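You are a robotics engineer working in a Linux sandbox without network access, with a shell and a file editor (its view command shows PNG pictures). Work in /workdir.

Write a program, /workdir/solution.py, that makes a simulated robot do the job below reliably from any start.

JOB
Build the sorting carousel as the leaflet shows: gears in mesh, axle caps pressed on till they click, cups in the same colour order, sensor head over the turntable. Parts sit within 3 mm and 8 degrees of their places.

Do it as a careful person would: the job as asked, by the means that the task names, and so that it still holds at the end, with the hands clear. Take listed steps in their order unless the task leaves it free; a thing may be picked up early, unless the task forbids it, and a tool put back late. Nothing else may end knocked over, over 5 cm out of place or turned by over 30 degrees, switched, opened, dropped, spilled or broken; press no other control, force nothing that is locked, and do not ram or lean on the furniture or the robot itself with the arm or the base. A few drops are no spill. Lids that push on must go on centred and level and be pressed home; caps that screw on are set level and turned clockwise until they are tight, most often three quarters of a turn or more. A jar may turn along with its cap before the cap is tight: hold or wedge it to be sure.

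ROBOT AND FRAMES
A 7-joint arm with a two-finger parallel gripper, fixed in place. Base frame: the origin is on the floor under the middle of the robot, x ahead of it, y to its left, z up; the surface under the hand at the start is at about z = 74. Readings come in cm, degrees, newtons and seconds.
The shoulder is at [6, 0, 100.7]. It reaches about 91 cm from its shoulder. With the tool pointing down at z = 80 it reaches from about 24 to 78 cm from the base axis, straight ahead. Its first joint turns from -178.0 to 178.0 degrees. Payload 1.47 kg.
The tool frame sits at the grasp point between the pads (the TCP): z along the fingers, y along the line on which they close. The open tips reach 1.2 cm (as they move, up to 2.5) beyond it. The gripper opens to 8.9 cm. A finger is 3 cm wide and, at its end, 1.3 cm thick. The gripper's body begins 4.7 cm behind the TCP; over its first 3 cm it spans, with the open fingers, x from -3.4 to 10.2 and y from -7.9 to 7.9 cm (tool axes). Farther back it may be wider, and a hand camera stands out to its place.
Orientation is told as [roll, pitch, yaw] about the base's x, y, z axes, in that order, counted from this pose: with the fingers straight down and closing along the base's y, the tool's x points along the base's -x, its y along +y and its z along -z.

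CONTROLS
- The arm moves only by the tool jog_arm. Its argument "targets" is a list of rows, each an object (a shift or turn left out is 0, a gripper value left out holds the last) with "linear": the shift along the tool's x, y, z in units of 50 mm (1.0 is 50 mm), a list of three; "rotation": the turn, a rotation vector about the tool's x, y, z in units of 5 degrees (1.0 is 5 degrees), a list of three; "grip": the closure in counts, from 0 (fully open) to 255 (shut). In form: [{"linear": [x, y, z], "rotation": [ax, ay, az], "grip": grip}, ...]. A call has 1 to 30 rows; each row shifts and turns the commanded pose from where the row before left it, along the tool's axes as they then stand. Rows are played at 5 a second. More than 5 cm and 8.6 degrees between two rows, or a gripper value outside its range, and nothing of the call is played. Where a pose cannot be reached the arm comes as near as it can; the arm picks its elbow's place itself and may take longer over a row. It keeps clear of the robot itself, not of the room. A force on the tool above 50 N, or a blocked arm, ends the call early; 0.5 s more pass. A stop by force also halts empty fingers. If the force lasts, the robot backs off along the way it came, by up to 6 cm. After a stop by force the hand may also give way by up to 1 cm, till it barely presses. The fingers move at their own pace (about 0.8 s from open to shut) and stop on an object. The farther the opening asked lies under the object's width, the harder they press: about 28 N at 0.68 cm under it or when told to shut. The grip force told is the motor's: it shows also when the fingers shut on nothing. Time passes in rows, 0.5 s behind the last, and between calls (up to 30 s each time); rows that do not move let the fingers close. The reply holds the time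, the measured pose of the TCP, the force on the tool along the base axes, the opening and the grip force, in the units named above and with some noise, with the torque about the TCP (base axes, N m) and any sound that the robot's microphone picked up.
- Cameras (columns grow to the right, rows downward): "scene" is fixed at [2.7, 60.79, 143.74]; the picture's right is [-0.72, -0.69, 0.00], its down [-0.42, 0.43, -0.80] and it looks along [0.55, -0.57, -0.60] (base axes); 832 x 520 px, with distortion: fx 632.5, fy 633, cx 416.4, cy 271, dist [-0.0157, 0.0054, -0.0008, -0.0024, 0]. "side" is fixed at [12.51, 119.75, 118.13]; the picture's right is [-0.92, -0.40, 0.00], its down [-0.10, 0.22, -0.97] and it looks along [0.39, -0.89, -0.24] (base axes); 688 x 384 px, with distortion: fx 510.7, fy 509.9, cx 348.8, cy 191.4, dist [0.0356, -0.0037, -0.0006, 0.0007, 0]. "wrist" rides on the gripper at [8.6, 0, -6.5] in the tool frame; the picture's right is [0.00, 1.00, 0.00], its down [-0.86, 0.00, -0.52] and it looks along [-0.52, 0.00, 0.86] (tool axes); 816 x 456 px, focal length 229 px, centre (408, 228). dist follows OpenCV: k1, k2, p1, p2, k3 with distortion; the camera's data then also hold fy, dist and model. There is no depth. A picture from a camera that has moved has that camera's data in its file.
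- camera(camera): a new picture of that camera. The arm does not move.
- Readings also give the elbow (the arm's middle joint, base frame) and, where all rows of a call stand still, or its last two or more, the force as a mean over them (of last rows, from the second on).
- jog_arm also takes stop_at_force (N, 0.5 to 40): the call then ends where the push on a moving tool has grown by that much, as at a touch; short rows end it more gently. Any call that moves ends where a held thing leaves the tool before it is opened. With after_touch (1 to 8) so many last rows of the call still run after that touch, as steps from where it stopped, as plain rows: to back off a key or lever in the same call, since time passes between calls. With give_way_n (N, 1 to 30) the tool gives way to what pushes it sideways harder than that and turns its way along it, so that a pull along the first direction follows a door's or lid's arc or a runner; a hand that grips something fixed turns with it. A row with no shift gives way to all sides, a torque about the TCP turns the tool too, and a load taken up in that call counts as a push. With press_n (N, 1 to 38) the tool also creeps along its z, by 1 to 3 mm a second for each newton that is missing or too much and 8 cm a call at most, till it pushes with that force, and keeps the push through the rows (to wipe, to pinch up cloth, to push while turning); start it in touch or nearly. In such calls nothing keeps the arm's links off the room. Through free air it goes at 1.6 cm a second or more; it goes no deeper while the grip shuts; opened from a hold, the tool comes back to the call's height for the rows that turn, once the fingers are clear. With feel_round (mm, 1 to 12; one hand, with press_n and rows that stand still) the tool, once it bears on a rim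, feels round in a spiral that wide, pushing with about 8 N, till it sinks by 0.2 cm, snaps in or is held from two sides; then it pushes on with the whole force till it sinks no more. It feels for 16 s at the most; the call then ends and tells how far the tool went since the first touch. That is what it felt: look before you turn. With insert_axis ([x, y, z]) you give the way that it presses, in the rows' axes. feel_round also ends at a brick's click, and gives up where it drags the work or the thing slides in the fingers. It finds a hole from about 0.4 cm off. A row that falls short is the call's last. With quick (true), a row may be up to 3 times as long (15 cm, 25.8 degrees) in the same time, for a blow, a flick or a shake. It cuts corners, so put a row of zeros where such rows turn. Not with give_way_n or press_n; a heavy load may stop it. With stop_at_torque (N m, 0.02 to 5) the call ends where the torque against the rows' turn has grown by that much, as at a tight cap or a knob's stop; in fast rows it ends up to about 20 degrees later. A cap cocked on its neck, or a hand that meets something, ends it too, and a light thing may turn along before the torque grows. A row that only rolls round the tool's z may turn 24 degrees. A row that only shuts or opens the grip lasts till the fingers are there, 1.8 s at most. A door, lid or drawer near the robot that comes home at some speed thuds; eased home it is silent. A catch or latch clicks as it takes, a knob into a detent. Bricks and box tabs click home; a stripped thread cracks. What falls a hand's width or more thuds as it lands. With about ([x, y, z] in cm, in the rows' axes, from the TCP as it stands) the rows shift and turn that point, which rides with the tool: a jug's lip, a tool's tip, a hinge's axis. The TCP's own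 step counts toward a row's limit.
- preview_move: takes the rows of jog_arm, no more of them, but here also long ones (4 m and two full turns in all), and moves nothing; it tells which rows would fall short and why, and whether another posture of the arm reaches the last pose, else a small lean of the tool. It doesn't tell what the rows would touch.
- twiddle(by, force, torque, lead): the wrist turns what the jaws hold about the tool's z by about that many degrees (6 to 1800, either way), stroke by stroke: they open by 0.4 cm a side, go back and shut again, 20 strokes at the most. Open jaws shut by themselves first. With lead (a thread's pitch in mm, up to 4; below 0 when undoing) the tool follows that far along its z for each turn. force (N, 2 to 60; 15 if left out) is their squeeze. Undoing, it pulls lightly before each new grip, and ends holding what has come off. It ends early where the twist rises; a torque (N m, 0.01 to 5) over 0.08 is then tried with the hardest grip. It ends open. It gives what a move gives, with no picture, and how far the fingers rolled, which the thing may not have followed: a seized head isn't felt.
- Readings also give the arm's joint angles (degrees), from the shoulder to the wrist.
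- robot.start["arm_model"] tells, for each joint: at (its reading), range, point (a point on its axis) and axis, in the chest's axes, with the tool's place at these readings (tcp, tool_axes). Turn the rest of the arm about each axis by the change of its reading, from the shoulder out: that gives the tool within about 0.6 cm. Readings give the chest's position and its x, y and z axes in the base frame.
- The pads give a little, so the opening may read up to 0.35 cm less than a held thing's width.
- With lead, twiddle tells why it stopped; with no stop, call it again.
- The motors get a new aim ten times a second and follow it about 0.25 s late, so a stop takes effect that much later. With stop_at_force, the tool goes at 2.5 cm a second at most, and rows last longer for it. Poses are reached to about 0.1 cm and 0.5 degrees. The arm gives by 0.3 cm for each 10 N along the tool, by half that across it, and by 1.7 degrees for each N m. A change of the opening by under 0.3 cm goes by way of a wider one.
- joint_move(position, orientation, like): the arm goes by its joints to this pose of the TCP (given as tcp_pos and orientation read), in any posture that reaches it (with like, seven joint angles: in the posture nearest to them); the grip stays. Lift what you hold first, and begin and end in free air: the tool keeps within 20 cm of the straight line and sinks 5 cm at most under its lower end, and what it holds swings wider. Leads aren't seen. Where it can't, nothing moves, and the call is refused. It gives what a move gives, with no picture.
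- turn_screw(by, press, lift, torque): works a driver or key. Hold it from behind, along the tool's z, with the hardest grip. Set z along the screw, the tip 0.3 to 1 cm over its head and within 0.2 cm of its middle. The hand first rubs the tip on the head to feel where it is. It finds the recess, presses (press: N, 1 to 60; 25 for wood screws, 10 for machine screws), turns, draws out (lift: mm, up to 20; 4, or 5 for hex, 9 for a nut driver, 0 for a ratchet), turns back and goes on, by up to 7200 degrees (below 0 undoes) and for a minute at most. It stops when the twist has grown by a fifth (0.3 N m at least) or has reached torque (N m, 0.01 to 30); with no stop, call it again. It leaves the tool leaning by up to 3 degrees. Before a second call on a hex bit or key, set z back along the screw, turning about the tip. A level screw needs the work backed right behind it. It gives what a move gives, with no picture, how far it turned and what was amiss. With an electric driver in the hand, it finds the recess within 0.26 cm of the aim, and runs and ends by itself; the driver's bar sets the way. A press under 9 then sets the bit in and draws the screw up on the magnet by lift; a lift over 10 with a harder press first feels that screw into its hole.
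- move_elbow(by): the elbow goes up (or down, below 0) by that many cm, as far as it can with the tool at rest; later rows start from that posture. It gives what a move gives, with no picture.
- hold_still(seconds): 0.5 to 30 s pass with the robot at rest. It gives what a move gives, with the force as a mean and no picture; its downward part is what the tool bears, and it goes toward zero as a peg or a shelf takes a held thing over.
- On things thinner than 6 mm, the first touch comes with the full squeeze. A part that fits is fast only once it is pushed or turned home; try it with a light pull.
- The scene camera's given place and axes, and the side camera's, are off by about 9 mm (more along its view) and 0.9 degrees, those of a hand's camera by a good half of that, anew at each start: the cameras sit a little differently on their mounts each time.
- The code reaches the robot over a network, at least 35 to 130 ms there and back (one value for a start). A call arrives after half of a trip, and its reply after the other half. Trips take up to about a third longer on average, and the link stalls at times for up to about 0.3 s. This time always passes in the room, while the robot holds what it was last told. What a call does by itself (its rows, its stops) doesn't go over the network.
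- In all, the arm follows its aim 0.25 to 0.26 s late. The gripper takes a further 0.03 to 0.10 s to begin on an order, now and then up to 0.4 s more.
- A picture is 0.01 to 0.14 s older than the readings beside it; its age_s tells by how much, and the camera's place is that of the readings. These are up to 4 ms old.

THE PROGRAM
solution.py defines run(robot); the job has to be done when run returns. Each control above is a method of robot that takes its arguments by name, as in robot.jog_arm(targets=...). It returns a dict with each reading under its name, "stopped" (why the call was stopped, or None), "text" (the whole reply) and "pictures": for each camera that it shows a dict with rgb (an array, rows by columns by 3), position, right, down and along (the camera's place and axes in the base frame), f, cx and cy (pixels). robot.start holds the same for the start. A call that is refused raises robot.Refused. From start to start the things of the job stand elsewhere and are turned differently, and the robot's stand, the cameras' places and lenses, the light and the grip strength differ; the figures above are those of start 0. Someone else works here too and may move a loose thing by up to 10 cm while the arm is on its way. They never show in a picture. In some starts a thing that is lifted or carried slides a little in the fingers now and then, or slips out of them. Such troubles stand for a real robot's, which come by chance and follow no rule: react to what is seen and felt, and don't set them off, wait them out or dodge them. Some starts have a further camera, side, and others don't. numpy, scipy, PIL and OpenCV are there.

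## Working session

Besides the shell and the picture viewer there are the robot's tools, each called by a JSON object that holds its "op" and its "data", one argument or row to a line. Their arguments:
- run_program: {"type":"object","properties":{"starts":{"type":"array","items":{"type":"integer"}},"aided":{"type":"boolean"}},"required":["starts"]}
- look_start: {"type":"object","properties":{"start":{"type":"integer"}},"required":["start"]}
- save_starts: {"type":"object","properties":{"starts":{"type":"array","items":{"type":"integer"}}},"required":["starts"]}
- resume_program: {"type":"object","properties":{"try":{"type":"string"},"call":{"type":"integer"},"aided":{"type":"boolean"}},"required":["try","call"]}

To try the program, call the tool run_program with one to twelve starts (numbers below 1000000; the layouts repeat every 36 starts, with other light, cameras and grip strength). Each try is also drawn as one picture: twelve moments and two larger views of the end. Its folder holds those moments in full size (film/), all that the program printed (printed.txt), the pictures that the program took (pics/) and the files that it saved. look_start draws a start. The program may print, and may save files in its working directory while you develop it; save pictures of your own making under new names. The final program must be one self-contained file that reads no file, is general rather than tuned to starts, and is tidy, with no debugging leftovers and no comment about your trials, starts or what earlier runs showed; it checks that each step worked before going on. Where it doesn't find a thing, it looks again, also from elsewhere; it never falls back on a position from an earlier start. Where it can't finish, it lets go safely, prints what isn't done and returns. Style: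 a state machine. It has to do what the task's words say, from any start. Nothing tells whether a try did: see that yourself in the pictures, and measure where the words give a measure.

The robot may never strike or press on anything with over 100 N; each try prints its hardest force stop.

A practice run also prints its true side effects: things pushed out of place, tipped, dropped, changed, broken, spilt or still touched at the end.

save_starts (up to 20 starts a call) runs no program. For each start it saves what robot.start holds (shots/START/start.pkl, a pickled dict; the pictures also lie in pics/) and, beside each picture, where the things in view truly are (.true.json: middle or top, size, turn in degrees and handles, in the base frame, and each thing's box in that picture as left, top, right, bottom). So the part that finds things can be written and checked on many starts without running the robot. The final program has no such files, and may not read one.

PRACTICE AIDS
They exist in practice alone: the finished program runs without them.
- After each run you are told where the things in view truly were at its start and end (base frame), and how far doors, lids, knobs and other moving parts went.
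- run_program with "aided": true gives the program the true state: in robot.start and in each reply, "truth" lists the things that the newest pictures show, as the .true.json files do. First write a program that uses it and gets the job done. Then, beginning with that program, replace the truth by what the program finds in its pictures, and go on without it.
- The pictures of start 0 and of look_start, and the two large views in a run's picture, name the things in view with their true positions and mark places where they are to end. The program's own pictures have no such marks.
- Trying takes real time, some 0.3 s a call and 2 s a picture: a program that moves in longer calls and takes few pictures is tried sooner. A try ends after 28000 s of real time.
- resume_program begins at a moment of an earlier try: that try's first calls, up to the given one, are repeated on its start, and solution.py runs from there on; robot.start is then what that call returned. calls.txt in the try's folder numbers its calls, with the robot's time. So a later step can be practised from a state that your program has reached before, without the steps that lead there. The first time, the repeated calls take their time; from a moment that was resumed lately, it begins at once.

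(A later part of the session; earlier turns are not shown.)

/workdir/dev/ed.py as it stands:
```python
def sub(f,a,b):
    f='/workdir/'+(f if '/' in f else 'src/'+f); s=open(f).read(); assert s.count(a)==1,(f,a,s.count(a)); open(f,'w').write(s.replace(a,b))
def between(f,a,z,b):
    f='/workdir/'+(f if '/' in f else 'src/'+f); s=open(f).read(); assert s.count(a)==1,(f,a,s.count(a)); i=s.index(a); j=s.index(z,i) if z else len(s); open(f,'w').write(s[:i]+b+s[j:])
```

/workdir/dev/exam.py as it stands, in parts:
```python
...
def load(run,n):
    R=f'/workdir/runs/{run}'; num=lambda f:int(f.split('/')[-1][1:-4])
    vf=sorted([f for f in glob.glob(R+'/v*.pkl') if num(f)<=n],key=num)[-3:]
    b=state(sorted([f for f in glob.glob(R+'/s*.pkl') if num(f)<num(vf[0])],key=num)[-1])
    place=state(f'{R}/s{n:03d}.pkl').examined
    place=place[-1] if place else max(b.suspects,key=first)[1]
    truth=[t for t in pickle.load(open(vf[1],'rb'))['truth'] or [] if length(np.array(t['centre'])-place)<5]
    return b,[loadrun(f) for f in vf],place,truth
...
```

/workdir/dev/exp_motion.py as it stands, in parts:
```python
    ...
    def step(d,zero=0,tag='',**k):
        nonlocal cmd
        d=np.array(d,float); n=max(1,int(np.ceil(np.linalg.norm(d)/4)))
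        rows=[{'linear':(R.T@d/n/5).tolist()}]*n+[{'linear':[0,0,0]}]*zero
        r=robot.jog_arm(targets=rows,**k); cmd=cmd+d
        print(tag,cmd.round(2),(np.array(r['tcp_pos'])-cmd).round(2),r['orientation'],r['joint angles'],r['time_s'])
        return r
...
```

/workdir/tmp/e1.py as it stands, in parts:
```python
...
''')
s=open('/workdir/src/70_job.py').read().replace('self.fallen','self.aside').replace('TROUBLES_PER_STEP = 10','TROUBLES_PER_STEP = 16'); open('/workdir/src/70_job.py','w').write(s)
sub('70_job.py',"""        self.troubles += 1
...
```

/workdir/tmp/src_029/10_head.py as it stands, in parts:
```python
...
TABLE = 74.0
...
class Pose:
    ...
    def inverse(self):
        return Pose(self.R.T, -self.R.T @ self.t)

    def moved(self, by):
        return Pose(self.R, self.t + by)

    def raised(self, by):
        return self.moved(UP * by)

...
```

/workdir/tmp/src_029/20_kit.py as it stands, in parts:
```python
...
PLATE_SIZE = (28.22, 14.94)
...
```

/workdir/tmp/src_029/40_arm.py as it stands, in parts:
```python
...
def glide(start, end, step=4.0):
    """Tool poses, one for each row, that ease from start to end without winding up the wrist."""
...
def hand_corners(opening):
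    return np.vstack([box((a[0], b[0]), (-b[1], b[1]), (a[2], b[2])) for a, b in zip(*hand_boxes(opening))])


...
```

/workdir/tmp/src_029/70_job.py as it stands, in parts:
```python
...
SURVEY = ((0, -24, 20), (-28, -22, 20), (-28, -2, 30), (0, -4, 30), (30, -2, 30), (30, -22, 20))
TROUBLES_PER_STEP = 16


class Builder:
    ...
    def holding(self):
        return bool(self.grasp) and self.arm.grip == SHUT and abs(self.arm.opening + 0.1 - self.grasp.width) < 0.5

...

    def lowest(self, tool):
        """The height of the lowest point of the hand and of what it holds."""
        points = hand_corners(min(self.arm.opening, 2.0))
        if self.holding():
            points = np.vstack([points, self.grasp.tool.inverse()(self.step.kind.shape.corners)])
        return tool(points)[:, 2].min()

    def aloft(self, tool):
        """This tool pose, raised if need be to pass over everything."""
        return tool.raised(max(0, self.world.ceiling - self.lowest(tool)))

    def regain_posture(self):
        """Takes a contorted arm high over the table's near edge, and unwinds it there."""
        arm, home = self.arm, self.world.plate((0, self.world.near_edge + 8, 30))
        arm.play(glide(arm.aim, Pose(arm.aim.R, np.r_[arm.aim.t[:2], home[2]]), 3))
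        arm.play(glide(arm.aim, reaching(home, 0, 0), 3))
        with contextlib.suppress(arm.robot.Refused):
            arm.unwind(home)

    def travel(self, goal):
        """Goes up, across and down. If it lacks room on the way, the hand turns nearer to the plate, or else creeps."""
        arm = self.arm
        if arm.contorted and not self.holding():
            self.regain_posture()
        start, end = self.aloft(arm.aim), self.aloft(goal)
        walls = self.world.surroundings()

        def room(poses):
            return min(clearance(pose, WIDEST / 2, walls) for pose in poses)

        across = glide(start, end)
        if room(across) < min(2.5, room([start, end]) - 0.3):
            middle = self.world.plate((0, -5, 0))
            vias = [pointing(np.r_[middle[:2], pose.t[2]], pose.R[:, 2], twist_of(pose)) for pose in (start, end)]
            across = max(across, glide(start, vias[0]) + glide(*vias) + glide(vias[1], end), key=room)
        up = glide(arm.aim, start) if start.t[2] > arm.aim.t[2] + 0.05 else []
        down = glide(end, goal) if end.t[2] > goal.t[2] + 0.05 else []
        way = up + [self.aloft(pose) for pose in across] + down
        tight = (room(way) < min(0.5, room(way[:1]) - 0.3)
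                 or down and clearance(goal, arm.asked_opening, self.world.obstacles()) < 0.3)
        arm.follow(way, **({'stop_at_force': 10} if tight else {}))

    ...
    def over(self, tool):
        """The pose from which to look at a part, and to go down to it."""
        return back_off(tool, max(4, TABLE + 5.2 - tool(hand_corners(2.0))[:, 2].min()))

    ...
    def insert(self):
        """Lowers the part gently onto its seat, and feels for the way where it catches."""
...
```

```bash
cd /workdir && cat src/60_plan.py src/20_kit.py; cat dev/slips.py; cat tmp/slip.py; cat dev/harness.py
```

```text
# ---------------------------------------------------------------- the leaflet's steps

GEAR_LEVEL = 2.4
SQUARE_LEVEL = 5.28
CAP_DEPTH = 0.9
TURNTABLE_FLOOR = 0.45
HEAD_DEPTH = 1.85


class Step:
    """A part to be put in its place.

    seats(world): the poses that are right for it; entry: how far above them it meets its guide;
    slack: how far above them it may be let go, to slide down its axle by itself;
    mates: the parts on whose turn the seats depend; play: how far it can shift on its seat;
    droop: the angles by which it may hang down there under its own weight.
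    """

    def __init__(self, name, kind, seats, entry, slack=0.0, mates=(), play=0.03, droop=(0,)):
        self.name, self.kind, self.seats, self.entry = name, KINDS[kind], seats, entry
        self.slack, self.mates, self.play, self.droop = slack, mates, play, droop


def on_plate(at, z, yaws):
    return lambda world: [world.plate @ standing(at[0], at[1], z, yaw) for yaw in yaws]


def in_mesh(name, driver):
    """The seats at which a gear's teeth stand in the gaps of its driver.

    The pinion's square is to stand square to the plate when the large gear's does.
    """
    def seats(world):
        line = heading(np.subtract(AXLES[name], AXLES[driver]))
        pitch = KINDS[name].pitch
        phase = (line + world.plate.yaw - world.built[driver].pose.yaw) / KINDS[driver].pitch
        yaws = line + 180 + (phase - 0.5 + np.arange(TEETH[name])) * pitch
        if name == 'pinion':
            yaws = yaws[abs(wrap(yaws - world.off_square('large gear') * TEETH['large gear'] / TEETH[name], 90)) < 7]
        return on_plate(AXLES[name], GEAR_LEVEL, yaws)(world)
    return seats


def on_square(gear, only_toward=None):
    """The seats on a gear's square; only the one that points nearest to a plate direction, if given."""
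    def seats(world):
        yaws = world.built[gear].pose.yaw - world.plate.yaw + np.arange(0, 360, 90)
        if only_toward is not None:
            yaws = [min(yaws, key=lambda yaw: abs(wrap(yaw - only_toward)))]
        return on_plate(AXLES[gear], SQUARE_LEVEL, yaws)(world)
    return seats


def on_turntable(number):
    def seats(world):
        turntable = world.built['turntable'].pose
        turntable = standing(*turntable.t, world.plate.yaw - world.off_square('turntable'))
        return [turntable @ standing(*SEATS[number], TURNTABLE_FLOOR, yaw) for yaw in ANY_YAW]
    return seats


def on_axle(name, kind, axle, z, seats, **more):
    return Step(name, kind, seats, AXLES[axle][2] - z, **more)


def bush_step(axle):
    seats = on_plate(AXLES[axle], PLATE_TOP, ANY_YAW)
    return on_axle(f'bush for the {axle}', 'bush', axle, PLATE_TOP, seats, slack=2.0)


def gear_step(name, *mates):
    seats = in_mesh(name, mates[0]) if mates else on_plate(AXLES[name], GEAR_LEVEL, range(0, 360, 90))
    return on_axle(name, name, name, GEAR_LEVEL, seats, slack=0.75, mates=mates)


def cap_step(axle):
    z = AXLES[axle][2] - CAP_DEPTH
    return on_axle(f'cap for the {axle}', 'cap', axle, z, on_plate(AXLES[axle], z, ANY_YAW))


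ANY_YAW = range(0, 360, 15)
STEPS = [
    *[bush_step(axle) for axle in AXLES],
    gear_step('large gear'), gear_step('medium gear', 'large gear'),
    gear_step('small gear', 'medium gear'), gear_step('pinion', 'small gear', 'large gear'),
    cap_step('medium gear'), cap_step('small gear'),
    on_axle('turntable', 'turntable', 'large gear', SQUARE_LEVEL, on_square('large gear'), mates=['large gear']),
    on_axle('crank', 'crank', 'pinion', SQUARE_LEVEL, on_square('pinion', only_toward=-90),
            mates=['pinion'], play=0.1, droop=(0, 5, 10, 15)),
    cap_step('large gear'), cap_step('pinion'),
    *[Step(f'{colour} cup', f'{colour} cup', on_turntable(k), 0.6, mates=['turntable'], play=0.12)
      for k, colour in enumerate(CUP_COLOURS)],
    Step('mast', 'mast', on_plate(SOCKET, PLATE_TOP, range(0, 360, 90)), SOCKET_TOP - PLATE_TOP),
    Step('sensor head', 'sensor head', on_plate(SOCKET, PLATE_TOP + MAST_LENGTH - HEAD_DEPTH, [0]), HEAD_DEPTH,
         play=0.15, droop=(0, 4)),
]


# ---------------------------------------------------------------- choosing a grasp

PICK_ROOM, RELEASE_ROOM = 1.4, 0.7


class Grasp:
    """The tool's pose in a part's own frame, and the part's width between the fingers."""

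    def __init__(self, tool, width, cost):
        self.tool, self.width, self.cost = tool, width, cost


def grasps(kind):
    """The ways to hold a part that lies ready. The mast is taken at a slant, so that the hand can stand it up.

    The pads' lower corners are behind the part's middle, by less the more the hand leans.
    """
    for side, width, at in kind.grips:
        if kind.name == 'mast':
            ways = [(lean, width / 2 - 0.2, higher, abs(lean + 45) / 50 + higher / 3)
                    for lean in (-30, -35, -45, -55) for higher in (0, 1.5, 2.3)]
        else:
            ways = [(0, 1.5 + off, 0, off ** 2) for off in (0, -0.65, 0.65, -0.95, 0.95)]
            ways += [(lean, 0.25 / np.tan(np.radians(lean)), 0, lean / 25 + (lean / 25) ** 2)
                     for lean in (10, 17, 24, 30, 36, 43)]
        for lean, behind, higher, cost in ways:
            R, corner = leaning(side, lean), np.array([*at, kind.hold + higher]) - behind * toward(side)
            yield Grasp(Pose(R, corner - R @ (-1.5, 0, tip_reach(width))), width, cost + width / 20)


def waist_grasps(kind):
    """The ways to take a part that lies anyhow, from any direction and with any spot of the pads.

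    It is taken across its waist, or, if it is round, also by its two ends.
    """
    pinches = [(Pose(turn((0, 0, side)), (*at, kind.waist)), width) for side, width, at in kind.girths]
    if not kind.period:
        pinches.append((Pose(turn((90, 0, 0)), kind.shape.middle), 2 * kind.shape.middle[2]))
    for (pinch, width), lean in itertools.product(pinches, range(0, 360, 12)):
        for off, depth in itertools.product((0, -0.5, 0.5, -0.9, 0.9), (0.3, 0.6, 1.1)):
            tool = pinch @ Pose(leaning(0, lean)) @ Pose(t=(-off, 0, depth - tip_reach(width)))
            yield Grasp(tool, width, off ** 2 + 0.3 / depth + width / 20)


def setting(kind, grasp):
    """The best (cost, lean, height of the tool) for setting a part on the table, the right way up or nearer to it."""
    hand, options = hand_corners(grasp.width), []
    for lean in (-26, -18, -10, 0, 10, 17, 24, 30, 36, 45, 52, 58):
        tool = Pose(leaning(0, lean))
        part = tool @ grasp.tool.inverse()
        foot = part(kind.shape.corners)[:, 2].min()
        lowest = min(foot, tool(hand)[:, 2].min() - 0.1)
        options.append((kind.askew(part.R) / 15 + 2 * (foot - lowest), lean, -lowest))
    return min(options)


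class Planner:
    """Weighs tool poses by reach and by the room around the hand. From HOPELESS on, a pose won't do."""

    HOPELESS = 10

    def __init__(self, world, but=None):
        self.world, self.known = world, {}
        self.obstacles, self.surroundings = world.obstacles(but), world.surroundings()

    def cost(self, tool, opening):
        key = (*tool.t.round(2), *tool.R.round(2).ravel(), opening)
            cost = max(strain(tool), strain(tool.raised(5)))
            if cost < 40:
                cost += 3 * penalty(-room_for(tool, opening, self.obstacles), -0.8, -0.15)
                cost += 0.5 * penalty(-clearance(tool, opening, self.surroundings), -4, -0.5)
            self.known[key] = cost

    def placing(self, step, seats, grasp):
        """The best (cost, seat, height above it to let go at) for a part in this grasp."""
        drops = [drop for drop in (0, 0.4, 0.75, 1.3, 2.0) if drop <= step.slack]
        best = (np.inf, None, 0)
        for drop in drops:
            for seat in seats if 1.5 * drop < best[0] else ():
                cost = 1.5 * drop + self.cost(seat.raised(drop) @ grasp.tool, grasp.width + RELEASE_ROOM)
                if cost < best[0]:
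                    best = (cost, seat, drop)
        return best

    def parking(self, step, grasp):
        """The tool's pose for setting a part down on a free spot of the table, from which it can go to its seat."""
        kind = step.kind
        _, lean, height = setting(kind, grasp)
        spots, room = self.world.free_spots()
        room -= length(kind.shape.corners - kind.shape.middle).max()

        def at_spot(k, twist):
            R = leaning(heading(spots[k] - SHOULDER) + twist, lean)
            tool = Pose(R, spots[k] - R @ grasp.tool.inverse()(kind.shape.middle) * (1, 1, 0) + height * UP)
            cost = self.cost(tool, grasp.width + RELEASE_ROOM) + 2 * penalty(-room[k], -7, -1) + abs(twist) / 100
            return cost + self.world.off_plate(spots[k]) / 50, tool

        options = sorted((min((at_spot(k, twist) for k in np.argsort(-room)[:60]), key=first)
                          for twist in (0, -30, 30, -60, 60)), key=first)
        for cost, tool in options:
            parked = Part(kind, kind.settled(tool @ grasp.tool.inverse()))
            if cost < self.HOPELESS and self.fetching(step, parked, tool)[0] < self.HOPELESS:
                return tool
        return options[0][1]

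    def fetching(self, step, part, now, failed=()):
        """The best way to take a part that lies ready and to seat it."""
        seats = step.seats(self.world)
        return self.picking(part, grasps(part.kind), lambda grasp: self.placing(step, seats, grasp)[0], now, failed)

    def picking(self, part, ways, onward, now, failed):
        """The best (cost, pose of the part, grasp) of the ways to take a part, unlike the tool poses that failed.

        onward(grasp) is the cost of what is to be done with the part.
        """
        options = []
        for pose, grasp in itertools.product(same_poses(part), ways):
            tool = pose @ grasp.tool
            slant = abs(tool.R[2, 1])
            if slant < 0.4 and tool.R[2, 2] < -0.48 and tool(hand_corners(grasp.width))[:, 2].min() > TABLE + 0.08:
                cost = grasp.cost + 5 * slant + abs(twist_of(tool) - twist_of(now)) / 400
                cost += 2 * sum(length(tool.t - old.t) < 2 and abs(tool.R[:, 1] @ old.R[:, 1]) > 0.85 for old in failed)
                options.append((cost, pose, grasp))
        best = (np.inf, part.pose, None)
        for cost, pose, grasp in sorted(options, key=first):
            tool, opening = pose @ grasp.tool, min(grasp.width + PICK_ROOM, WIDEST)
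            if cost < best[0]:
                cost += self.cost(tool, opening)
            if cost < best[0]:
                cost += 0.3 * self.cost(back_off(tool, 5), opening) + onward(grasp)
            if cost < best[0] and abs(tool.R[2, 1]) > 0.05:
                cost += max(self.cost(above(tool, rise), opening) for rise in (2, 5))
            if cost < best[0]:
                best = (cost, pose, grasp)
        return best


def same_poses(part):
    """The part's pose and, for one that is the same at both ends, its pose end for end."""
    if part.kind.name != 'mast':
        return [part.pose]
    return [part.pose, part.pose.turned((0, 0, 180), part.middle)]


# ---------------------------------------------------------------- the kit

MODULE = 0.25
BORE = 0.42
PLATE_SIZE = (28.22, 14.94)
PLATE_TOP = 1.0
# Plate frame: x from the mast's socket toward the crank, y away from the lettering.
AXLES = {'large gear': (-3.53, 0.0, 9.3), 'medium gear': (2.67, -2.03, 4.4),
         'small gear': (6.02, 1.0, 4.4), 'pinion': (9.34, -0.78, 7.39)}
SOCKET = (-12.13, 0.0)
SOCKET_TOP = 3.0
MAST_LENGTH = 10.2
TEETH = {'large gear': 32, 'medium gear': 20, 'small gear': 16, 'pinion': 14}
SEATS = [4.3 * toward(45 + 90 * k)[:2] for k in range(4)]


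def gear_outline(teeth):
    pitch = MODULE * teeth / 2
    flank = np.array([(pitch - 0.31, 0.15), (pitch, 0.13), (pitch + 0.18, 0.05)])
    tooth = level(np.vstack([flank * (1, -1), flank[::-1]]), 0)
    return np.vstack([standing(0, 0, 0, 360 * k / teeth)(tooth)[:, :2] for k in range(teeth)])


def gear_shape(name, hub=False):
    teeth = TEETH[name]
    disc, fringe = (prism(circle(MODULE * teeth / 2 + more), 0, 1) for more in (-0.31, 0.05))
    bodies = [(SQUARE_BLOCK, 0), (prism(circle(1.25), 1, 2.8), 0)] if hub else []
    rims = [(level(gear_outline(teeth), 1), 0), (level(circle(BORE), 3.8 if hub else 1), -1),
            (underside(gear_outline(teeth)), 0), (underside(circle(BORE)), -1)]
    return Shape(bodies, rims, [disc], 0.08, fringes=[fringe])


def cap_corners():
    profile = [(0.88, 0), (0.88, 1.33), (0.76, 1.46), (0.5, 1.54), (0.1, 1.58)]
    return np.vstack([level(circle(r), z) for r, z in profile])


def plate_shape():
    screws = list(itertools.product((-12.99, 12.99), (-6.4, 6.4)))
    rims = [(level(rectangle(side, side, SOCKET), SOCKET_TOP), shade) for side, shade in ((2.56, 1), (1.45, -1))]
    rims += [(level(circle(r, at), PLATE_TOP + 0.3), shade) for at in screws for r, shade in ((0.41, 1), (0.2, -1))]
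    cores = [prism(rectangle(2.56, 2.56, SOCKET), PLATE_TOP, SOCKET_TOP)]
    cores += [prism(circle(0.4, (x, y), 12), PLATE_TOP, top, 0.1) for x, y, top in AXLES.values()]
    return Shape([(SLAB, -1)], rims, cores, 0.25)


def cup_shape():
    wall = circle(1.97, count=48)
    return Shape([(prism(wall, 0, 2.38, 0.04), 0)], [(level(circle(1.76, count=48), 2.38), -1), (underside(wall), 0)])


class Kind:
    """A kind of part.

    period: the turn after which it looks the same (0: round); pitch: that of its teeth;
    hold: how far above its foot the fingertips belong;
    grips: (direction of the camera, width, place between the fingers) in its own frame;
    waist: the height of its widest section; girths: the grips there, for when it has fallen over;
    rests: the tilts at which it lies ready on the table.
    """

    def __init__(self, name, shape, colour, period, hold, grips, waist, rests=(0,)):
        self.name, self.shape, self.colour, self.period = name, shape, colour, period
        self.hold, self.grips, self.waist, self.rests = hold, grips, waist, rests
        self.pitch = 360 / TEETH[name] if name in TEETH else None
        self.girths = [] if name == 'turntable' else grips
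        if self.pitch:
            self.girths = all_round(MODULE * TEETH[name] + 0.4, self.pitch, self.pitch / 2)

    def ready(self, place, yaw=0.0):
        """The pose of the part as it lies ready on the table, with its middle over a place."""
        R = turn((0, 0, yaw)) @ turn((0, self.rests[0], 0))
        return Pose(R, (*(place - R @ self.shape.middle)[:2], TABLE - (self.shape.corners @ R[2]).min()))

    def settled(self, pose):
        """The pose in which a part that is nearly the right way up lies on the table."""
        return self.ready(pose(self.shape.middle), heading(pose.R[:, 2 if self.rests[0] else 0]))

    def askew(self, R):
        """The angle by which this attitude is off the way the part lies ready."""
        tilt = np.degrees(np.arccos(np.clip(R[2, 2], -1, 1)))
        return min(abs(tilt - rest) for rest in self.rests)


def all_round(width, step=15.0, start=0.0):
    return [(angle, width, (0, 0)) for angle in np.arange(start, 360, step)]


def across_and_along(width, span, across_at, along_at):
    return ([(angle, width, (across_at, 0)) for angle in (0, 180)]
            + [(angle, span, (along_at, 0)) for angle in (90, 270)])


SQUARE_BLOCK = prism(rectangle(1.6, 1.6), 2.8, 3.8, 0.1)
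SQUARE = Shape([(SQUARE_BLOCK, 0)], [(level(rectangle(side, side), z), 0) for side, z in ((1.6, 3.7), (1.4, 3.8))],
               spacing=0.05)
SLAB = prism(rectangle(*PLATE_SIZE, corner=0.76), 0, PLATE_TOP, 0.05)
PLATE, PLATE_OUTLINE = plate_shape(), Shape([(SLAB, -1)], spacing=0.5)
BUSH = Shape([(prism(circle(0.885), 0, 1.38), 0)], [(level(circle(0.43), 1.28), 0)], spacing=0.06)
CAP = Shape([(cap_corners(), -1)], [(underside(circle(0.47)), -1)], spacing=0.06, facing=0.2)
TURNTABLE = Shape([(prism(circle(6.69, count=64), 0, 0.45), 0)],
                  [(level(circle(1.39), 3), 1), (level(circle(BORE), 3), -1)]
                  + [(level(circle(r, at), 1.05), shade) for at in SEATS for r, shade in ((2.05, -1), (2.34, 1))],
                  [prism(circle(1.39), 0.45, 3)], 0.2)
CRANK = Shape([(prism(rectangle(5.08, 2.59, (1.24, 0), 0.64), 0, 1, 0.05), 0),
               (prism(circle(0.75, (2.79, 0)), 1, 3.58, 0.2), 0)], [(level(rectangle(1.66, 1.66), 1), 0)])
MAST_FACE = np.array([(0.7, -0.68, 0.08), (0.7, 0.68, 0.08), (0.7, 0.68, 10.12), (0.7, -0.68, 10.12)])
MAST = Shape([], [(standing(0, 0, 0, yaw)(MAST_FACE), 0) for yaw in range(0, 360, 90)],
             [prism(rectangle(1.4, 1.4), 0, MAST_LENGTH)], facing=0.55)
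HEAD = Shape([(prism(rectangle(6.78, 2.38, (2.2, 0), 0.1), 0, 2.4, 0.08), 0)],
             [(level(circle(0.815, (4.29, 0)), 2.42), -1), (underside(rectangle(1.42, 1.42)), -1)])
CUP_COLOURS = {'red': 'red', 'green': 'green', 'blue': 'blue', 'yellow': 'gold'}
KINDS = {kind.name: kind for kind in [
    Kind('bush', BUSH, 'gold', 0, 0.2, all_round(1.77), 0.69, (0, 180)),
    Kind('cap', CAP, 'dark', 0, 0.25, all_round(1.76), 0.7),
    Kind('large gear', gear_shape('large gear', hub=True), 'green', 90, 1.3, all_round(2.5), 0.5),
    Kind('medium gear', gear_shape('medium gear'), 'orange', 18, 0.12, all_round(5.45, 18, 9), 0.5, (0, 180)),
    Kind('small gear', gear_shape('small gear'), 'purple', 22.5, 0.12, all_round(4.43, 22.5, 11.25), 0.5, (0, 180)),
    Kind('pinion', gear_shape('pinion', hub=True), 'pale', 180, 1.3, all_round(2.5), 0.5),
    Kind('turntable', TURNTABLE, 'pale', 90, 1.4, all_round(2.78), 0.22),
    Kind('crank', CRANK, 'dark', 360, 0.15, across_and_along(2.59, 5.08, 0.5, 1.24), 0.5),
    Kind('mast', MAST, 'pale', 90, 6.0, all_round(1.4, 90), 5.1, (90,)),
    Kind('sensor head', HEAD, 'teal', 360, 0.7, across_and_along(2.38, 6.78, 0.8, 2.2), 1.2),
    *[Kind(f'{name} cup', cup_shape(), colour, 0, 1.0, all_round(3.95), 1.19) for name, colour in CUP_COLOURS.items()],
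]}
"""Every real slip in the logs: where the tool was, in the plate's frame, and where the part was found."""
import sys,glob,re; sys.path.insert(0,'/workdir/dev')
from viz import *
for f in sorted(glob.glob('/workdir/runs/0*/log.txt')):
    L=open(f).read().split('\n'); run=f.split('/')[-2]
    if run<sys.argv[1]: continue
    for i,l in enumerate(L):
        if 'held thing left' in l and l.startswith('    #'):
            n=int(l.split()[0][1:]); ss=[s for s in sorted(glob.glob(f[:-7]+'s*.pkl')) if int(s[-7:-4])<n]
            try: b=state(max(ss,key=lambda s:int(s.split('/s')[-1][:-4])))
            except Exception: continue
            p=np.array(eval(re.search(r't [\d.]+ (\[[^\]]*\])',l).group(1))); inv=b.world.plate.inverse()
            ex=next((m for m in L[i:i+60] if m.startswith('examine') and float(m.split('sure ')[1][:4])>0.4),'')
            print(run[:3],run[9:],b.step.name[:10].ljust(10),'row',re.search(r'row (\d+)',l).group(1),'from',inv(b.arm.pose.t)[:2].round(0),'stop',inv(p).round(0),'edge',b.world.near_edge,ex.split(' at ')[-1][:42])
# opens the fingers somewhere on the way, once for each listed step
_rng = np.random.default_rng(int(_os.getcwd().split('start')[-1]) + _cfg.get('seed', 0)) if _logf else None
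_carry, _dropped = Builder.carry, set()
def carry(self):
    name = self.step.name
    if name in _dropped or not any(name.startswith(d) for d in _cfg['drop']):
        return _carry(self)
    _dropped.add(name)
    arm = self.arm
    def follow(poses, **options):
        del arm.follow
        low = next((k for k, p in enumerate(poses) if length((p.t - poses[0].t)[:2]) > 1), 3)
        k = int(min(len(poses) - 2, _rng.integers(low, max(low + 1, int(low + _cfg.get('share', 1.0) * (len(poses) - low))))))
        if _cfg.get('late'):
            over = [i for i, p in enumerate(poses[:-2]) if self.world.off_plate(p.t) < 1 and length((p.t - poses[-1].t)[:2]) > 2]
            k = int(_rng.choice(over)) + 1 if over else k
        poses = poses[:k + 2]
        if len(poses) > 30:
            arm.play(poses[:-30]); poses = poses[-30:]
        rows = []
        for i, pose in enumerate(poses):
            rows.append({'linear': ((pose.t - arm.aim.t) @ arm.aim.R / 5).round(5).tolist(),
                         'rotation': (turn_between(arm.aim.R, pose.R) @ arm.aim.R / 5).round(5).tolist(),
                         'grip': 255 if i < len(poses) - 3 else 0})
            arm.aim = pose
        arm.read(arm.robot.jog_arm(targets=rows))
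        _log('DROP', name, self.world.plate.inverse()(arm.pose.t))
        raise Trouble('dropped')
    arm.follow = follow
    return _carry(self)
def give_up(self):
    _log('SKIP', self.step.name)
    if not _cfg.get('go_on'):
        return None
    try:
        self.let_go()
    except Trouble:
        pass
    self.world.built[self.step.name] = Part(self.step.kind, self.step.seats(self.world)[0])
    return self.next_step
_scan = Builder.scan
def scan(self):
    try:
        return _scan(self)
    except Trouble:
        self.troubles += 3
        raise
Builder.carry, Builder.give_up, Builder.scan = carry, give_up, scan
TROUBLES_PER_STEP = _cfg.get('troubles', 6)


# ================= development harness =================
import glob as _glob, json as _json, os as _os, pickle as _pickle, time as _time, traceback as _tb
np.set_printoptions(suppress=True, linewidth=200, precision=2)
_cfg = _json.load(open('/workdir/tmp/cfg.json'))
_logf = open('log.txt', 'w') if '/runs/' in _os.getcwd() else None


def _log(*a):
    print(*a, file=_logf, flush=True)


class _Spy:
    def __init__(self, robot, n=0):
        self.r, self.start, self.Refused, self.n, self.last = robot, robot.start, robot.Refused, n, robot.start
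        self.b = None

    def __getattr__(self, name):
        def call(**k):
            t = _time.time()
            r = getattr(self.r, name)(**k)
            self.n += 1
            if name == 'camera':
                pic = r['pictures'][k['camera']]
                a = self.b.arm
                v = a.view_of(pic)
                _pickle.dump(dict(pic=pic, tool=(v.tool.R, v.tool.t), opening=a.opening, mount=(a.mount.R, a.mount.t), truth=r.get('truth')), open(f'v{self.n:03d}.pkl', 'wb'))
                _log(f'    #{self.n} camera off', v.tool.t - a.pose.t, f'{_time.time() - t:.1f}s')
            else:
                self.last = r
                extra = [l for l in r['text'].split('\n') if l.split(':')[0] not in ('time_s', 'tcp_pos', 'orientation', 'contact_force', 'wrist_torque', 'opening', 'finger_force', 'joint angles', 'elbow', 'chest position', 'chest axes', "joints allow a turn about the tool's z of")]
                opts = {a: b for a, b in k.items() if a not in ('targets', 'insert_axis', 'like', 'position')}
                _log(f'    #{self.n} {name[:4]}', len(k.get('targets', ())), opts or '', 't', r['time_s'], r['tcp_pos'], 'err', np.array(r['tcp_pos']) - self.b.arm.aim.t, 'F', r['contact_force'], 'o', r['opening'], 'j37', r['joint angles'][2], r['joint angles'][6], f'{_time.time() - t:.1f}s', ' | '.join(extra))
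            return r
        return call


def _dump(b, state, spy):
    robot, b.arm.robot = b.arm.robot, None
    step, b.step = b.step, b.step and b.step.name

    class P(_pickle.Pickler):
        def persistent_id(self, o):
            if isinstance(o, Kind):
                return ('kind', o.name)
            if isinstance(o, (Pose, Part, Grasp, World, Arm, Fit)):
                return ('obj', type(o).__name__, id(o), o.__dict__)
    with open(f's{spy.n:03d}.pkl', 'wb') as f:
        P(f).dump((b.__dict__, state, spy.n))
    b.arm.robot, b.step = robot, step


def _load(path, robot):
    objs = {}

    class U(_pickle.Unpickler):
        def persistent_load(self, p):
            if p[0] == 'kind':
                return KINDS[p[1]]
            if p[2] not in objs:
                objs[p[2]] = globals()[p[1]].__new__(globals()[p[1]])
                objs[p[2]].__dict__.update(p[3])
            return objs[p[2]]
    d, state, n = U(open(path, 'rb')).load()
    b = Builder.__new__(Builder)
    b.__dict__.update(d)
    b.step = next((s for s in STEPS if s.name == b.step), None)
    b.arm.robot = robot
    b.__dict__.setdefault('vain_presses', 0); b.arm.__dict__.setdefault('caps_on', len(b.world.caps) if b.world else 0)
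    b.arm.__dict__.pop('grip', None); b.arm.__dict__.setdefault('asked_opening', WIDEST); b.__dict__.setdefault('aside', b.__dict__.get('fallen'))
    return b, state, n


def _rel(a, c, b):
    m = b.step.kind.shape.middle
    return np.r_[(c.pose(m) - a.pose(m)) @ b.arm.pose.R, turn_between(a.pose.R, c.pose.R) @ b.arm.pose.R[:, 1]]


_rec = {}


def _watch(owner, name):
    inner = owner[name] if isinstance(owner, dict) else getattr(owner, name)

    def outer(*a, **k):
        r = inner(*a, **k)
        _rec.setdefault(name, []).append((r, a))
        return r
    owner.__setitem__(name, outer) if isinstance(owner, dict) else setattr(owner, name, outer)


for _n in ('calibrate', 'fit_turn', 'fit_held', 'fit_seated', 'fit_fallen'):
    _watch(globals(), _n)
for _n in ('picking', 'placing'):
    _watch(Planner, _n)
_watch(Trouble, '__init__')


def _report(b, name):
    try:
        w = b.world
        last = lambda n: _rec[n][-1][0]
        if name == 'calibrate':
            return f'match {last("calibrate")[0].match:.2f} {last("calibrate")[0].numbers} plate {w.plate.t} {w.plate.yaw:.2f}'
        if name == 'survey':
            return '; '.join(f'{p.kind.name} {p.middle[:2].round(1)} {p.sureness:.2f}' for p in w.loose)
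        if name in ('approach', 'rescue'):
            t = b.part.pose @ b.grasp.tool
            cost = next((r[0] for r, a in _rec['picking'] if r[2] is b.grasp), -1)
        if name == 'approach':
            return f'{b.part.middle} yaw {b.part.pose.yaw:.1f} sure {b.part.sureness:.2f} cost {cost:.2f} lean {np.degrees(np.arccos(-t.R[2, 2] * .99999)):.0f}{"ASIDE" * b.aside} twist {twist_of(t):.0f}'
        if name == 'carry':
            text = f'cost {last("placing")[0]:.2f} drop {b.drop} twist {twist_of(b.seat @ b.grasp.tool):.0f}'
            if 'fit_held' in _rec:
                h = last('fit_held')
                text += f' still {h[0].match:.2f} n={h[0].count} {h[0].numbers} slid {h[1].match:.2f} {_rel(*h, b)}'
            return text
        if name == 'examine':
            p = last('fit_fallen')
            return f'sure {p.sureness:.2f} at {w.plate.inverse()(p.middle)} askew {p.kind.askew(p.pose.R):.0f} low {p.corners[:, 2].min() - TABLE:.2f}'
        if name == 'rescue':
            c, lean, h = setting(b.part.kind, b.grasp)
            return f'cost {cost:.2f} lean {np.degrees(np.arctan2(t.R[2, 0], -t.R[2, 2])):.0f} slant {t.R[2, 1]:.2f} twist {twist_of(t):.0f} put {c:.1f} lean {lean} askew {b.part.kind.askew(leaning(0, lean) @ b.grasp.tool.R.T):.0f}'
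        if name == 'scan':
            return ' '.join(f'{s:.2f}{p.round(1)}' for s, p in sorted(b.suspects, key=first, reverse=True)[:4])
        if name in ('insert', 'snap'):
            return f'gap {b.gap():.2f}'
        if name == 'check':
            return f'match {[round(f.match, 2) for f, a in _rec["fit_seated"]]} n={_rec["fit_seated"][-3][0].count} {_rec["fit_seated"][-3][0].numbers}'
        if name == 'finish':
            return '; '.join(f'{a[1].name} {f.match:.2f}/{f.count}' for f, a in _rec['fit_seated'])
        if name == 'inspect' and b.step.mates:
            return 'match ' + ','.join(f'{f.match:.2f}' for f, a in _rec['fit_turn'])
    except Exception as e:
        return 'no report ' + type(e).__name__[:3]
    return ''


if _cfg.get('patch'):
    exec(open('/workdir/tmp/' + _cfg['patch']).read())


def run(robot):
    spy = _Spy(robot)
    only = _cfg.get('only', {}).get(_os.getcwd().split('start')[-1])
    if only:
        STEPS[:] = [s for s in STEPS if any(s.name.startswith(o) for o in only)]
    _log('began', _time.ctime())
    if robot.start.get('time_s') != 0:
        b, name, spy.n = _load(_cfg['resume'], spy)
        name = _cfg.get('state') or name
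    else:
        b, name = Builder(spy), 'find_plate'
    spy.b = b
    t0 = _time.time()
    try:
        while name:
            if name == 'choose' and b.step.name == _cfg.get('stop'):
                break
            t = _time.process_time()
            nxt = b.advance(getattr(b, name)) if hasattr(b, 'advance') else getattr(b, name)()
            _log(f'{name} [{b.step and b.step.name}] ->{spy.n} cpu {_time.process_time() - t:.1f}', _report(b, name))
            name = nxt and nxt.__name__
            for _, a in _rec.get('__init__', ()):
                _log('TROUBLE', a[1])
            _rec.clear()
            _dump(b, name, spy)
    except Exception:
        _log(_tb.format_exc())
        print(_tb.format_exc()[-600:])
    try:
        r = robot.camera(camera='scene')
        if r.get('truth'):
            _pickle.dump(r['truth'], open('end_truth.pkl', 'wb'))
    except Exception:
        pass
    print('real', round(_time.time() - t0), 'calls', spy.n)
```

```bash
cd /workdir && python dev/slips.py 019 2>&1 | cut -c1-260 | tail -50; ls runs 2>/dev/null | tail -5; ls
```

```text
019 11 blue cup   row 16 from [-17. -24.] stop [-9. -9. 15.] edge -27.0 [51.88 23.99 75.19] askew 0 low 0.00
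019 11 yellow cup row 17 from [-40. -16.] stop [-5. -5. 15.] edge -27.0 [58.5  31.77 75.19] askew 0 low 0.00
020 13 bush for t row 7 from [ 1. 11.] stop [ 1. 11. 13.] edge -27.0 [6.54 9.47 0.69] askew 0 low 0.00
020 13 pinion     row 19 from [23.  4.] stop [16.  2. 14.] edge -27.0 [19.81  3.55  1.9 ] askew 0 low 0.00
021 21 bush for t row 7 from [-22.  -6.] stop [-21.  -6.  13.] edge -27.0 [-21.47  -5.39   0.69] askew 0 low 0.00
021 21 red cup    row 14 from [-28.  -7.] stop [-15.  -2.  15.] edge -27.0 [-22.8   -4.42   1.19] askew 0 low 0.00
021 21 blue cup   row 15 from [-38. -14.] stop [-18.  -7.  15.] edge -27.0 [-28.08 -17.98   1.19] askew 0 low 0.00
021 21 blue cup   row 7 from [-28. -18.] stop [-28. -18.  15.] edge -27.0 [-27.95 -17.86   1.19] askew 0 low 0.00
024 4 bush for t row 10 from [ 8. -7.] stop [14. -9. 14.] edge -27.0 [19.78 -6.07  0.69] askew 0 low 0.00
027 36 bush for t row 27 from [23.  7.] stop [ 8.  2. 14.] edge -27.0 [12.01  2.7   1.7 ] askew 5 low 0.93
029 42 cap for th row 14 from [-11. -15.] stop [ 5.  1. 14.] edge -27.0 [  7.33 -13.42   0.88] askew 89 low -0.00
029 42 cap for th row 30 from [  7. -13.] stop [-19. -15.  14.] edge -27.0 [-8.92 -5.35  1.83] askew 97 low 0.90
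029 43 bush for t row 12 from [-7. 12.] stop [-6.  7. 14.] edge -27.0 [-6.53  8.58  0.69] askew 0 low 0.00
029 45 bush for t row 13 from [ -9. -19.] stop [ 4. -2. 13.] edge -27.0 [ -4.51 -15.28   0.85] askew 89 low -0.04
029 46 red cup    row 8 from [-30. -15.] stop [-30. -15.  15.] edge -27.0 [-30.34 -15.21   1.19] askew 0 low 0.00
029 48 cap for th row 11 from [ 8. 12.] stop [ 6.  1. 13.] edge -27.0 [ 1.5  15.03  0.79] askew 0 low 0.00
029 48 red cup    row 20 from [-30. -15.] stop [-3.  1. 15.] edge -27.0 [-12.61  -4.21   2.24] askew 1 low 1.03
030 50 bush for t row 8 from [ 30. -22.] stop [ 29. -21.  13.] edge -27.0 
030 53 mast       row 17 from [ 24. -24.] stop [ 12. -17.  15.] edge -27.0 
030 55 bush for t row 17 from [ 16. -23.] stop [ 6.  1. 13.] edge -27.0 [ 6.   -3.91  1.89] askew 89 low 1.00
030 55 bush for t row 15 from [ 35. -13.] stop [10. -1. 13.] edge -27.0 [17.5  -6.13  2.24] askew 1 low 1.53
030 56 sensor hea row 18 from [ 38. -18.] stop [-2. -3. 15.] edge -27.0 [  3.16 -11.15   1.21] askew 89 low -0.01
030_start57
030_start58
030_start59
030_start60
030_start61
dev
pics
runs
shots
solution.py
src
start0
tmp
```

```bash
cd /workdir && ls shots | tr '\n' ' '; ls shots/0 shots/0/pics 2>/dev/null; python - <<'E'
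import json,glob,collections
names=collections.defaultdict(list)
for f in glob.glob('shots/*/pics/*scene.true.json')+glob.glob('shots/*/*scene*.true.json'):
    d=json.load(open(f))
    th=d if isinstance(d,list) else d.get('things',d)
    for t in (th if isinstance(th,list) else th.values()):
        if isinstance(t,dict): names[t.get('name')].append(t)
for n,v in names.items(): print(n,len(v),{k:v[0][k] for k in v[0] if k not in('name','box')})
E
```

```text
0 1 10 108 11 12 13 14 15 16 17 18 19 2 20 21 22 23 3 36 37 38 4 5 6 7 72 73 8 9 shots/0:
pics
start.pkl

shots/0/pics:
000_scene.json
000_scene.png
000_scene.true.json
000_side.json
000_side.png
000_side.true.json
000_wrist.json
000_wrist.png
000_wrist.true.json
large gear 30 {'centre': [65.9, -31.7, 75.9], 'size': [8.5, 8.5, 3.8], 'yaw': -150.0, 'tilt': 0, 'foot_top_z': [74.0, 77.8]}
medium gear 30 {'centre': [54.8, -35.7, 74.5], 'size': [5.5, 5.5, 1.0], 'yaw': 31.0, 'tilt': 0, 'foot_top_z': [74.0, 75.0]}
small gear 30 {'centre': [37.4, -50.1, 74.5], 'size': [4.5, 4.5, 1.0], 'yaw': 66.0, 'tilt': 0, 'foot_top_z': [74.0, 75.0]}
pinion 30 {'centre': [46.6, -32.0, 75.9], 'size': [4.0, 3.9, 3.8], 'yaw': -3.0, 'tilt': 0, 'foot_top_z': [74.0, 77.8]}
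brass bush 120 {'centre': [48.6, -15.7, 74.7], 'size': [1.8, 1.7, 1.4], 'yaw': -151.0, 'tilt': 0, 'foot_top_z': [74.0, 75.4]}
turntable 30 {'centre': [65.8, 15.4, 75.5], 'size': [13.4, 13.4, 3.0], 'yaw': -91.0, 'tilt': 0, 'foot_top_z': [74.0, 77.0]}
red sorting cup 30 {'centre': [42.4, 12.4, 75.2], 'size': [4.0, 4.0, 2.4], 'yaw': 2.0, 'tilt': 0, 'foot_top_z': [74.0, 76.4]}
green sorting cup 30 {'centre': [38.2, -10.0, 75.2], 'size': [4.0, 4.0, 2.4], 'yaw': 150.0, 'tilt': 0, 'foot_top_z': [74.0, 76.4]}
blue sorting cup 30 {'centre': [51.4, 27.0, 75.2], 'size': [4.0, 4.0, 2.4], 'yaw': -88.0, 'tilt': 0, 'foot_top_z': [74.0, 76.4]}
yellow sorting cup 30 {'centre': [49.9, 7.6, 75.2], 'size': [4.0, 4.0, 2.4], 'yaw': -44.0, 'tilt': 0, 'foot_top_z': [74.0, 76.4]}
crank handle 30 {'centre': [45.7, -49.1, 75.8], 'size': [5.0, 2.6, 3.6], 'yaw': -58.0, 'tilt': 0, 'foot_top_z': [74.0, 77.6]}
square mast 30 {'centre': [36.6, -25.9, 74.7], 'size': [1.4, 1.4, 10.2], 'yaw': -6.0, 'tilt': 90, 'foot_top_z': [74.0, 75.4]}
sensor head 30 {'centre': [44.5, -41.0, 75.2], 'size': [6.8, 2.4, 2.4], 'yaw': 140.0, 'tilt': 0, 'foot_top_z': [74.0, 76.4]}
```

View /workdir/start0/pics/000_scene.png

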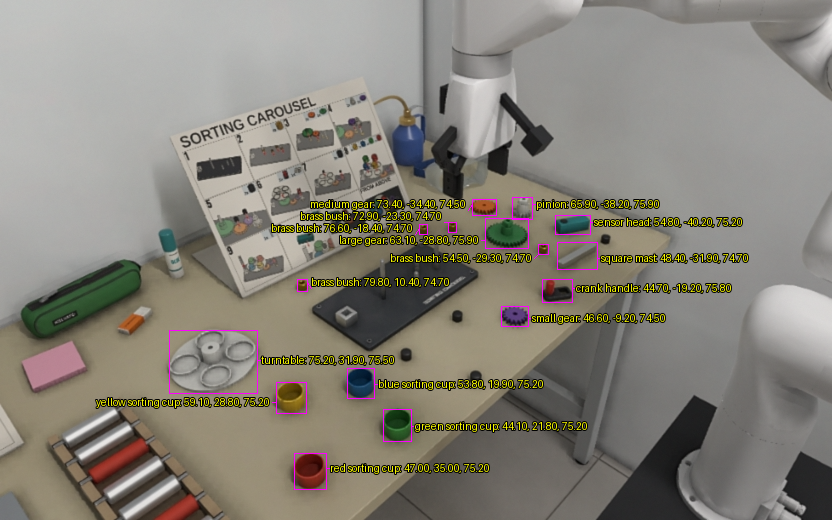

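```bash
cd /workdir && cat dev/ed.py && python - <<'E'
import sys; sys.path.insert(0,'dev')
from ed import *
f='src/70_job.py'
sub(f,'''TROUBLES_PER_STEP = 16
''','''OVER_LOOSE_PARTS = TABLE + 5.2
TROUBLES_PER_STEP = 16
''')
sub(f,'''    def lowest(self, tool):
        """The height of the lowest point of the hand and of what it holds."""
        points = hand_corners(min(self.arm.opening, 2.0))
        if self.holding():
            points = np.vstack([points, self.grasp.tool.inverse()(self.step.kind.shape.corners)])
        return tool(points)[:, 2].min()

    def aloft(self, tool):
        """This tool pose, raised if need be to pass over everything."""
        return tool.raised(max(0, self.world.ceiling - self.lowest(tool)))
''','''    def corners(self, tool):
        """The corners of the hand and of what it holds."""
        points = hand_corners(min(self.arm.opening, 2.0))
        if self.holding():
            points = np.vstack([points, self.grasp.tool.inverse()(self.step.kind.shape.corners)])
        return tool(points)

    def aloft(self, tool, height=None):
        """This tool pose, raised if need be to pass over everything, or at some other height."""
        return tool.raised(max(0, (height or self.world.ceiling) - self.corners(tool)[:, 2].min()))

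    def off_the_edge(self):
        """The way that takes a held part, low over the table, from the table's edge to the front of the plate."""
        world, low = self.world, self.aloft(self.arm.aim, OVER_LOOSE_PARTS)
        corners = self.corners(low)
        front = world.plate.inverse()(corners[corners[:, 2] < world.ceiling + 0.5])[:, 1].max(initial=-np.inf)
        ahead = -PLATE_SIZE[1] / 2 - 1 - front
        if not self.holding() or not 1 < ahead < np.inf:
            return []
        across = np.clip(-world.plate.inverse()(low.t)[0], -ahead / 2, ahead / 2)
        return glide(self.arm.aim, low) + glide(low, low.moved(world.plate.R @ (across, ahead, 0)))
''')
sub(f,'''        start, end = self.aloft(arm.aim), self.aloft(goal)
        walls''','''        inward = self.off_the_edge()
        origin = inward[-1] if inward else arm.aim
        start, end = self.aloft(origin), self.aloft(goal)
        walls''')
sub(f,'''        up = glide(arm.aim, start) if start.t[2] > arm.aim.t[2] + 0.05 else []''','''        up = glide(origin, start) if start.t[2] > origin.t[2] + 0.05 else []''')
sub(f,'''        way = up + [self''','''        way = inward + up + [self''')
sub(f,'''max(4, TABLE + 5.2 - tool(''','''max(4, OVER_LOOSE_PARTS - tool(''')
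E
grep -n "lowest(" src/*.py dev/*.py tmp/*.py; sed -n 1,80p src/10_head.py
```

```text
def sub(f,a,b):
    f='/workdir/'+(f if '/' in f else 'src/'+f); s=open(f).read(); assert s.count(a)==1,(f,a,s.count(a)); open(f,'w').write(s.replace(a,b))
def between(f,a,z,b):
    f='/workdir/'+(f if '/' in f else 'src/'+f); s=open(f).read(); assert s.count(a)==1,(f,a,s.count(a)); i=s.index(a); j=s.index(z,i) if z else len(s); open(f,'w').write(s[:i]+b+s[j:])
tmp/plain.py:1488:    def lowest(self, tool):
tmp/plain.py:1497:        return tool.raised(max(0, self.world.ceiling - self.lowest(tool)))
tmp/solution_025.py:1537:    def lowest(self, tool):
tmp/solution_025.py:1546:        return tool.raised(max(0, self.world.ceiling - self.lowest(tool)))
"""Builds the sorting carousel of the leaflet, guided by the wrist camera.

Units are cm, degrees and newtons. A part's own frame has its origin in the middle of its
foot (on its bore, if it has one) and z up as the part stands in the finished carousel.
"""
import contextlib
import functools
import itertools

import cv2
import numpy as np
from scipy.spatial import ConvexHull, cKDTree
from scipy.spatial.transform import Rotation

UP = np.array([0.0, 0.0, 1.0])
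TABLE = 74.0


# ---------------------------------------------------------------- geometry

class Pose:
    """A rigid placement: rotation matrix R and origin t."""

    def __init__(self, R=np.eye(3), t=(0, 0, 0)):
        self.R, self.t = np.asarray(R, float), np.asarray(t, float)

    def __call__(self, points):
        return np.asarray(points, float) @ self.R.T + self.t

    def __matmul__(self, other):
        return Pose(self.R @ other.R, self(other.t))

    def inverse(self):
        return Pose(self.R.T, -self.R.T @ self.t)

    def moved(self, by):
        return Pose(self.R, self.t + by)

    def raised(self, by):
        return self.moved(UP * by)

    def turned(self, rotation, about):
        """This pose after a turn (rotation vector, degrees) about a point."""
        R = turn(rotation)
        return Pose(R @ self.R, R @ (self.t - about) + about)

    @property
    def yaw(self):
        return heading(self.R[:, 0])


def turn(vector):
    return cv2.Rodrigues(np.radians(np.asarray(vector, float)))[0]


def turn_between(a, b):
    """The rotation vector (degrees, outer axes) that takes rotation a to rotation b."""
    return Rotation.from_matrix(b @ a.T).as_rotvec(degrees=True)


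def standing(x, y, z, yaw=0.0):
    return Pose(turn((0, 0, yaw)), (x, y, z))


def heading(v):
    return float(np.degrees(np.arctan2(v[1], v[0])))


def toward(angle):
    return np.array([np.cos(np.radians(angle)), np.sin(np.radians(angle)), 0.0])


def wrap(angle, period=360.0):
    return (angle + period / 2) % period - period / 2


def first(items):
    return items[0]
```

```bash
cd /workdir && python - <<'E'
import sys; sys.path.insert(0,'dev')
from ed import *
f='src/70_job.py'
between(f,'    def off_the_edge(self):','    def regain_posture','''    def off_the_edge(self):
        """The way that takes a held part from near the table's edge to the plate's front, at no more height than needed."""
        plate, low = self.world.plate, self.aloft(self.arm.aim, OVER_LOOSE_PARTS)
        corners = self.corners(low)
        lower = corners[corners[:, 2] <= max(self.world.ceiling, corners[:, 2].min() + 0.5)]
        ahead = -PLATE_SIZE[1] / 2 - 1 - plate.inverse()(lower)[:, 1].max()
        if ahead < 1 or not self.holding():
            return []
        across = np.clip(-plate.inverse()(low.t)[0], -ahead / 2, ahead / 2)
        return glide(self.arm.aim, low) + glide(low, low.moved(plate.R @ (across, ahead, 0)))

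''')
sub(f,'''"""The way that takes a held part from near the table's edge to the plate's front, at no more height than needed."""''','''"""The low way that takes a held part from near the table's edge to the front of the plate."""''')
E
dev/build.sh '{}'; cat dev/viz.py | head -40; cat dev/replan.py | head -40
```

```text
import sys; sys.path.insert(0,'/workdir'); sys.path.insert(0,'/workdir/dev')
import pickle, numpy as np, cv2
import solution as S
from solution import *
np.set_printoptions(suppress=True,linewidth=200,precision=3)
def mkview(pic,mount,opening=8.87):
    C=Rotation.from_matrix(np.stack([pic['right'],pic['down'],pic['along']],1)).as_matrix()
    return View(pic,Pose(C,pic['position'])@GIVEN_MOUNT.inverse(),opening,mount)
def loadv(run,names,mount): return [mkview(pickle.load(open(f'{run}/{n}.pkl','rb'))['pic'],mount) for n in names]
def overlay(view,shape,pose,size=300,half=None,others=(),text=''):
    own,nrm,sh=view.edges(shape,pose,others)
    px=view.project(pose(shape.corners)); c=(px.min(0)+px.max(0))/2; half=half or min(300,np.ptp(px,axis=0).max()/2*1.15+4)
    k=size/2/half
    M=np.array([[k,0,size/2-k*c[0]],[0,k,size/2-k*c[1]]])
    im=cv2.warpAffine(view.rgb,M,(size,size),flags=cv2.INTER_CUBIC).clip(0,255).astype(np.uint8)[:,:,::-1].copy()
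    if len(own):
        q=view.project(pose(own)); m,w,_=view.nearest_edges(q,nrm,sh,1.5)
        for p,mm,ww in zip(q*k+M[:,2],m,w):
            cv2.circle(im,tuple((p*16).astype(int)),12,(255,255,0) if abs(mm)<.8 and ww>.25 else (255,0,255),-1,cv2.LINE_AA,4)
    cv2.putText(im,text,(2,12),0,0.4,(0,0,255),1,cv2.LINE_AA)
    return im
def grid(ims,cols,out='/workdir/tmp/a.png'):
    ims=list(ims)
    while len(ims)%cols: ims.append(np.zeros_like(ims[0]))
    cv2.imwrite(out,np.vstack([np.hstack(ims[i:i+cols]) for i in range(0,len(ims),cols)]))
def loadrun(path):
    d=pickle.load(open(path,'rb')); return View(d['pic'],Pose(*d['tool']),d['opening'],Pose(*d['mount']))
def crop(view,point,half=80,size=400,text=''):
    c=view.project(np.array(point,float)); k=size/2/half
    M=np.array([[k,0,size/2-k*c[0]],[0,k,size/2-k*c[1]]])
    im=cv2.warpAffine(view.rgb,M,(size,size),flags=cv2.INTER_CUBIC).clip(0,255).astype(np.uint8)[:,:,::-1].copy()
    cv2.putText(im,text,(2,12),0,0.4,(0,0,255),1,cv2.LINE_AA); return im
def state(path):
    return S._load(path,None)[0]
"""Replans every recorded approach with the old and the new clearance."""
import sys,glob,time; sys.path.insert(0,'/workdir/dev')
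from viz import *
new=S.room_for
def old(tool,opening,points): return clearance(tool,opening,points[length(points-tool.t)<15])
T=[0,0]; n=0
for R in sys.argv[1:]:
    seen=set()
    for f in sorted(glob.glob(f'/workdir/runs/{R}/s*.pkl')):
        b,name,_=S._load(f,None)
        if name!='pick' or b.aside or b.step.name in seen: continue
        seen.add(b.step.name); res=[]
        for i,fn in enumerate((old,new)):
            S.room_for=fn; t=time.process_time()
            c,p,g=Planner(b.world,b.part).fetching(b.step,b.part,b.arm.aim); T[i]+=time.process_time()-t
            res.append((c,p@g.tool))
        n+=1
        if abs(res[0][0]-res[1][0])>0.01: print(R,b.step.name,[round(r[0],2) for r in res],round(length(turn_between(res[0][1].R,res[1][1].R))))
print(n,T)
```

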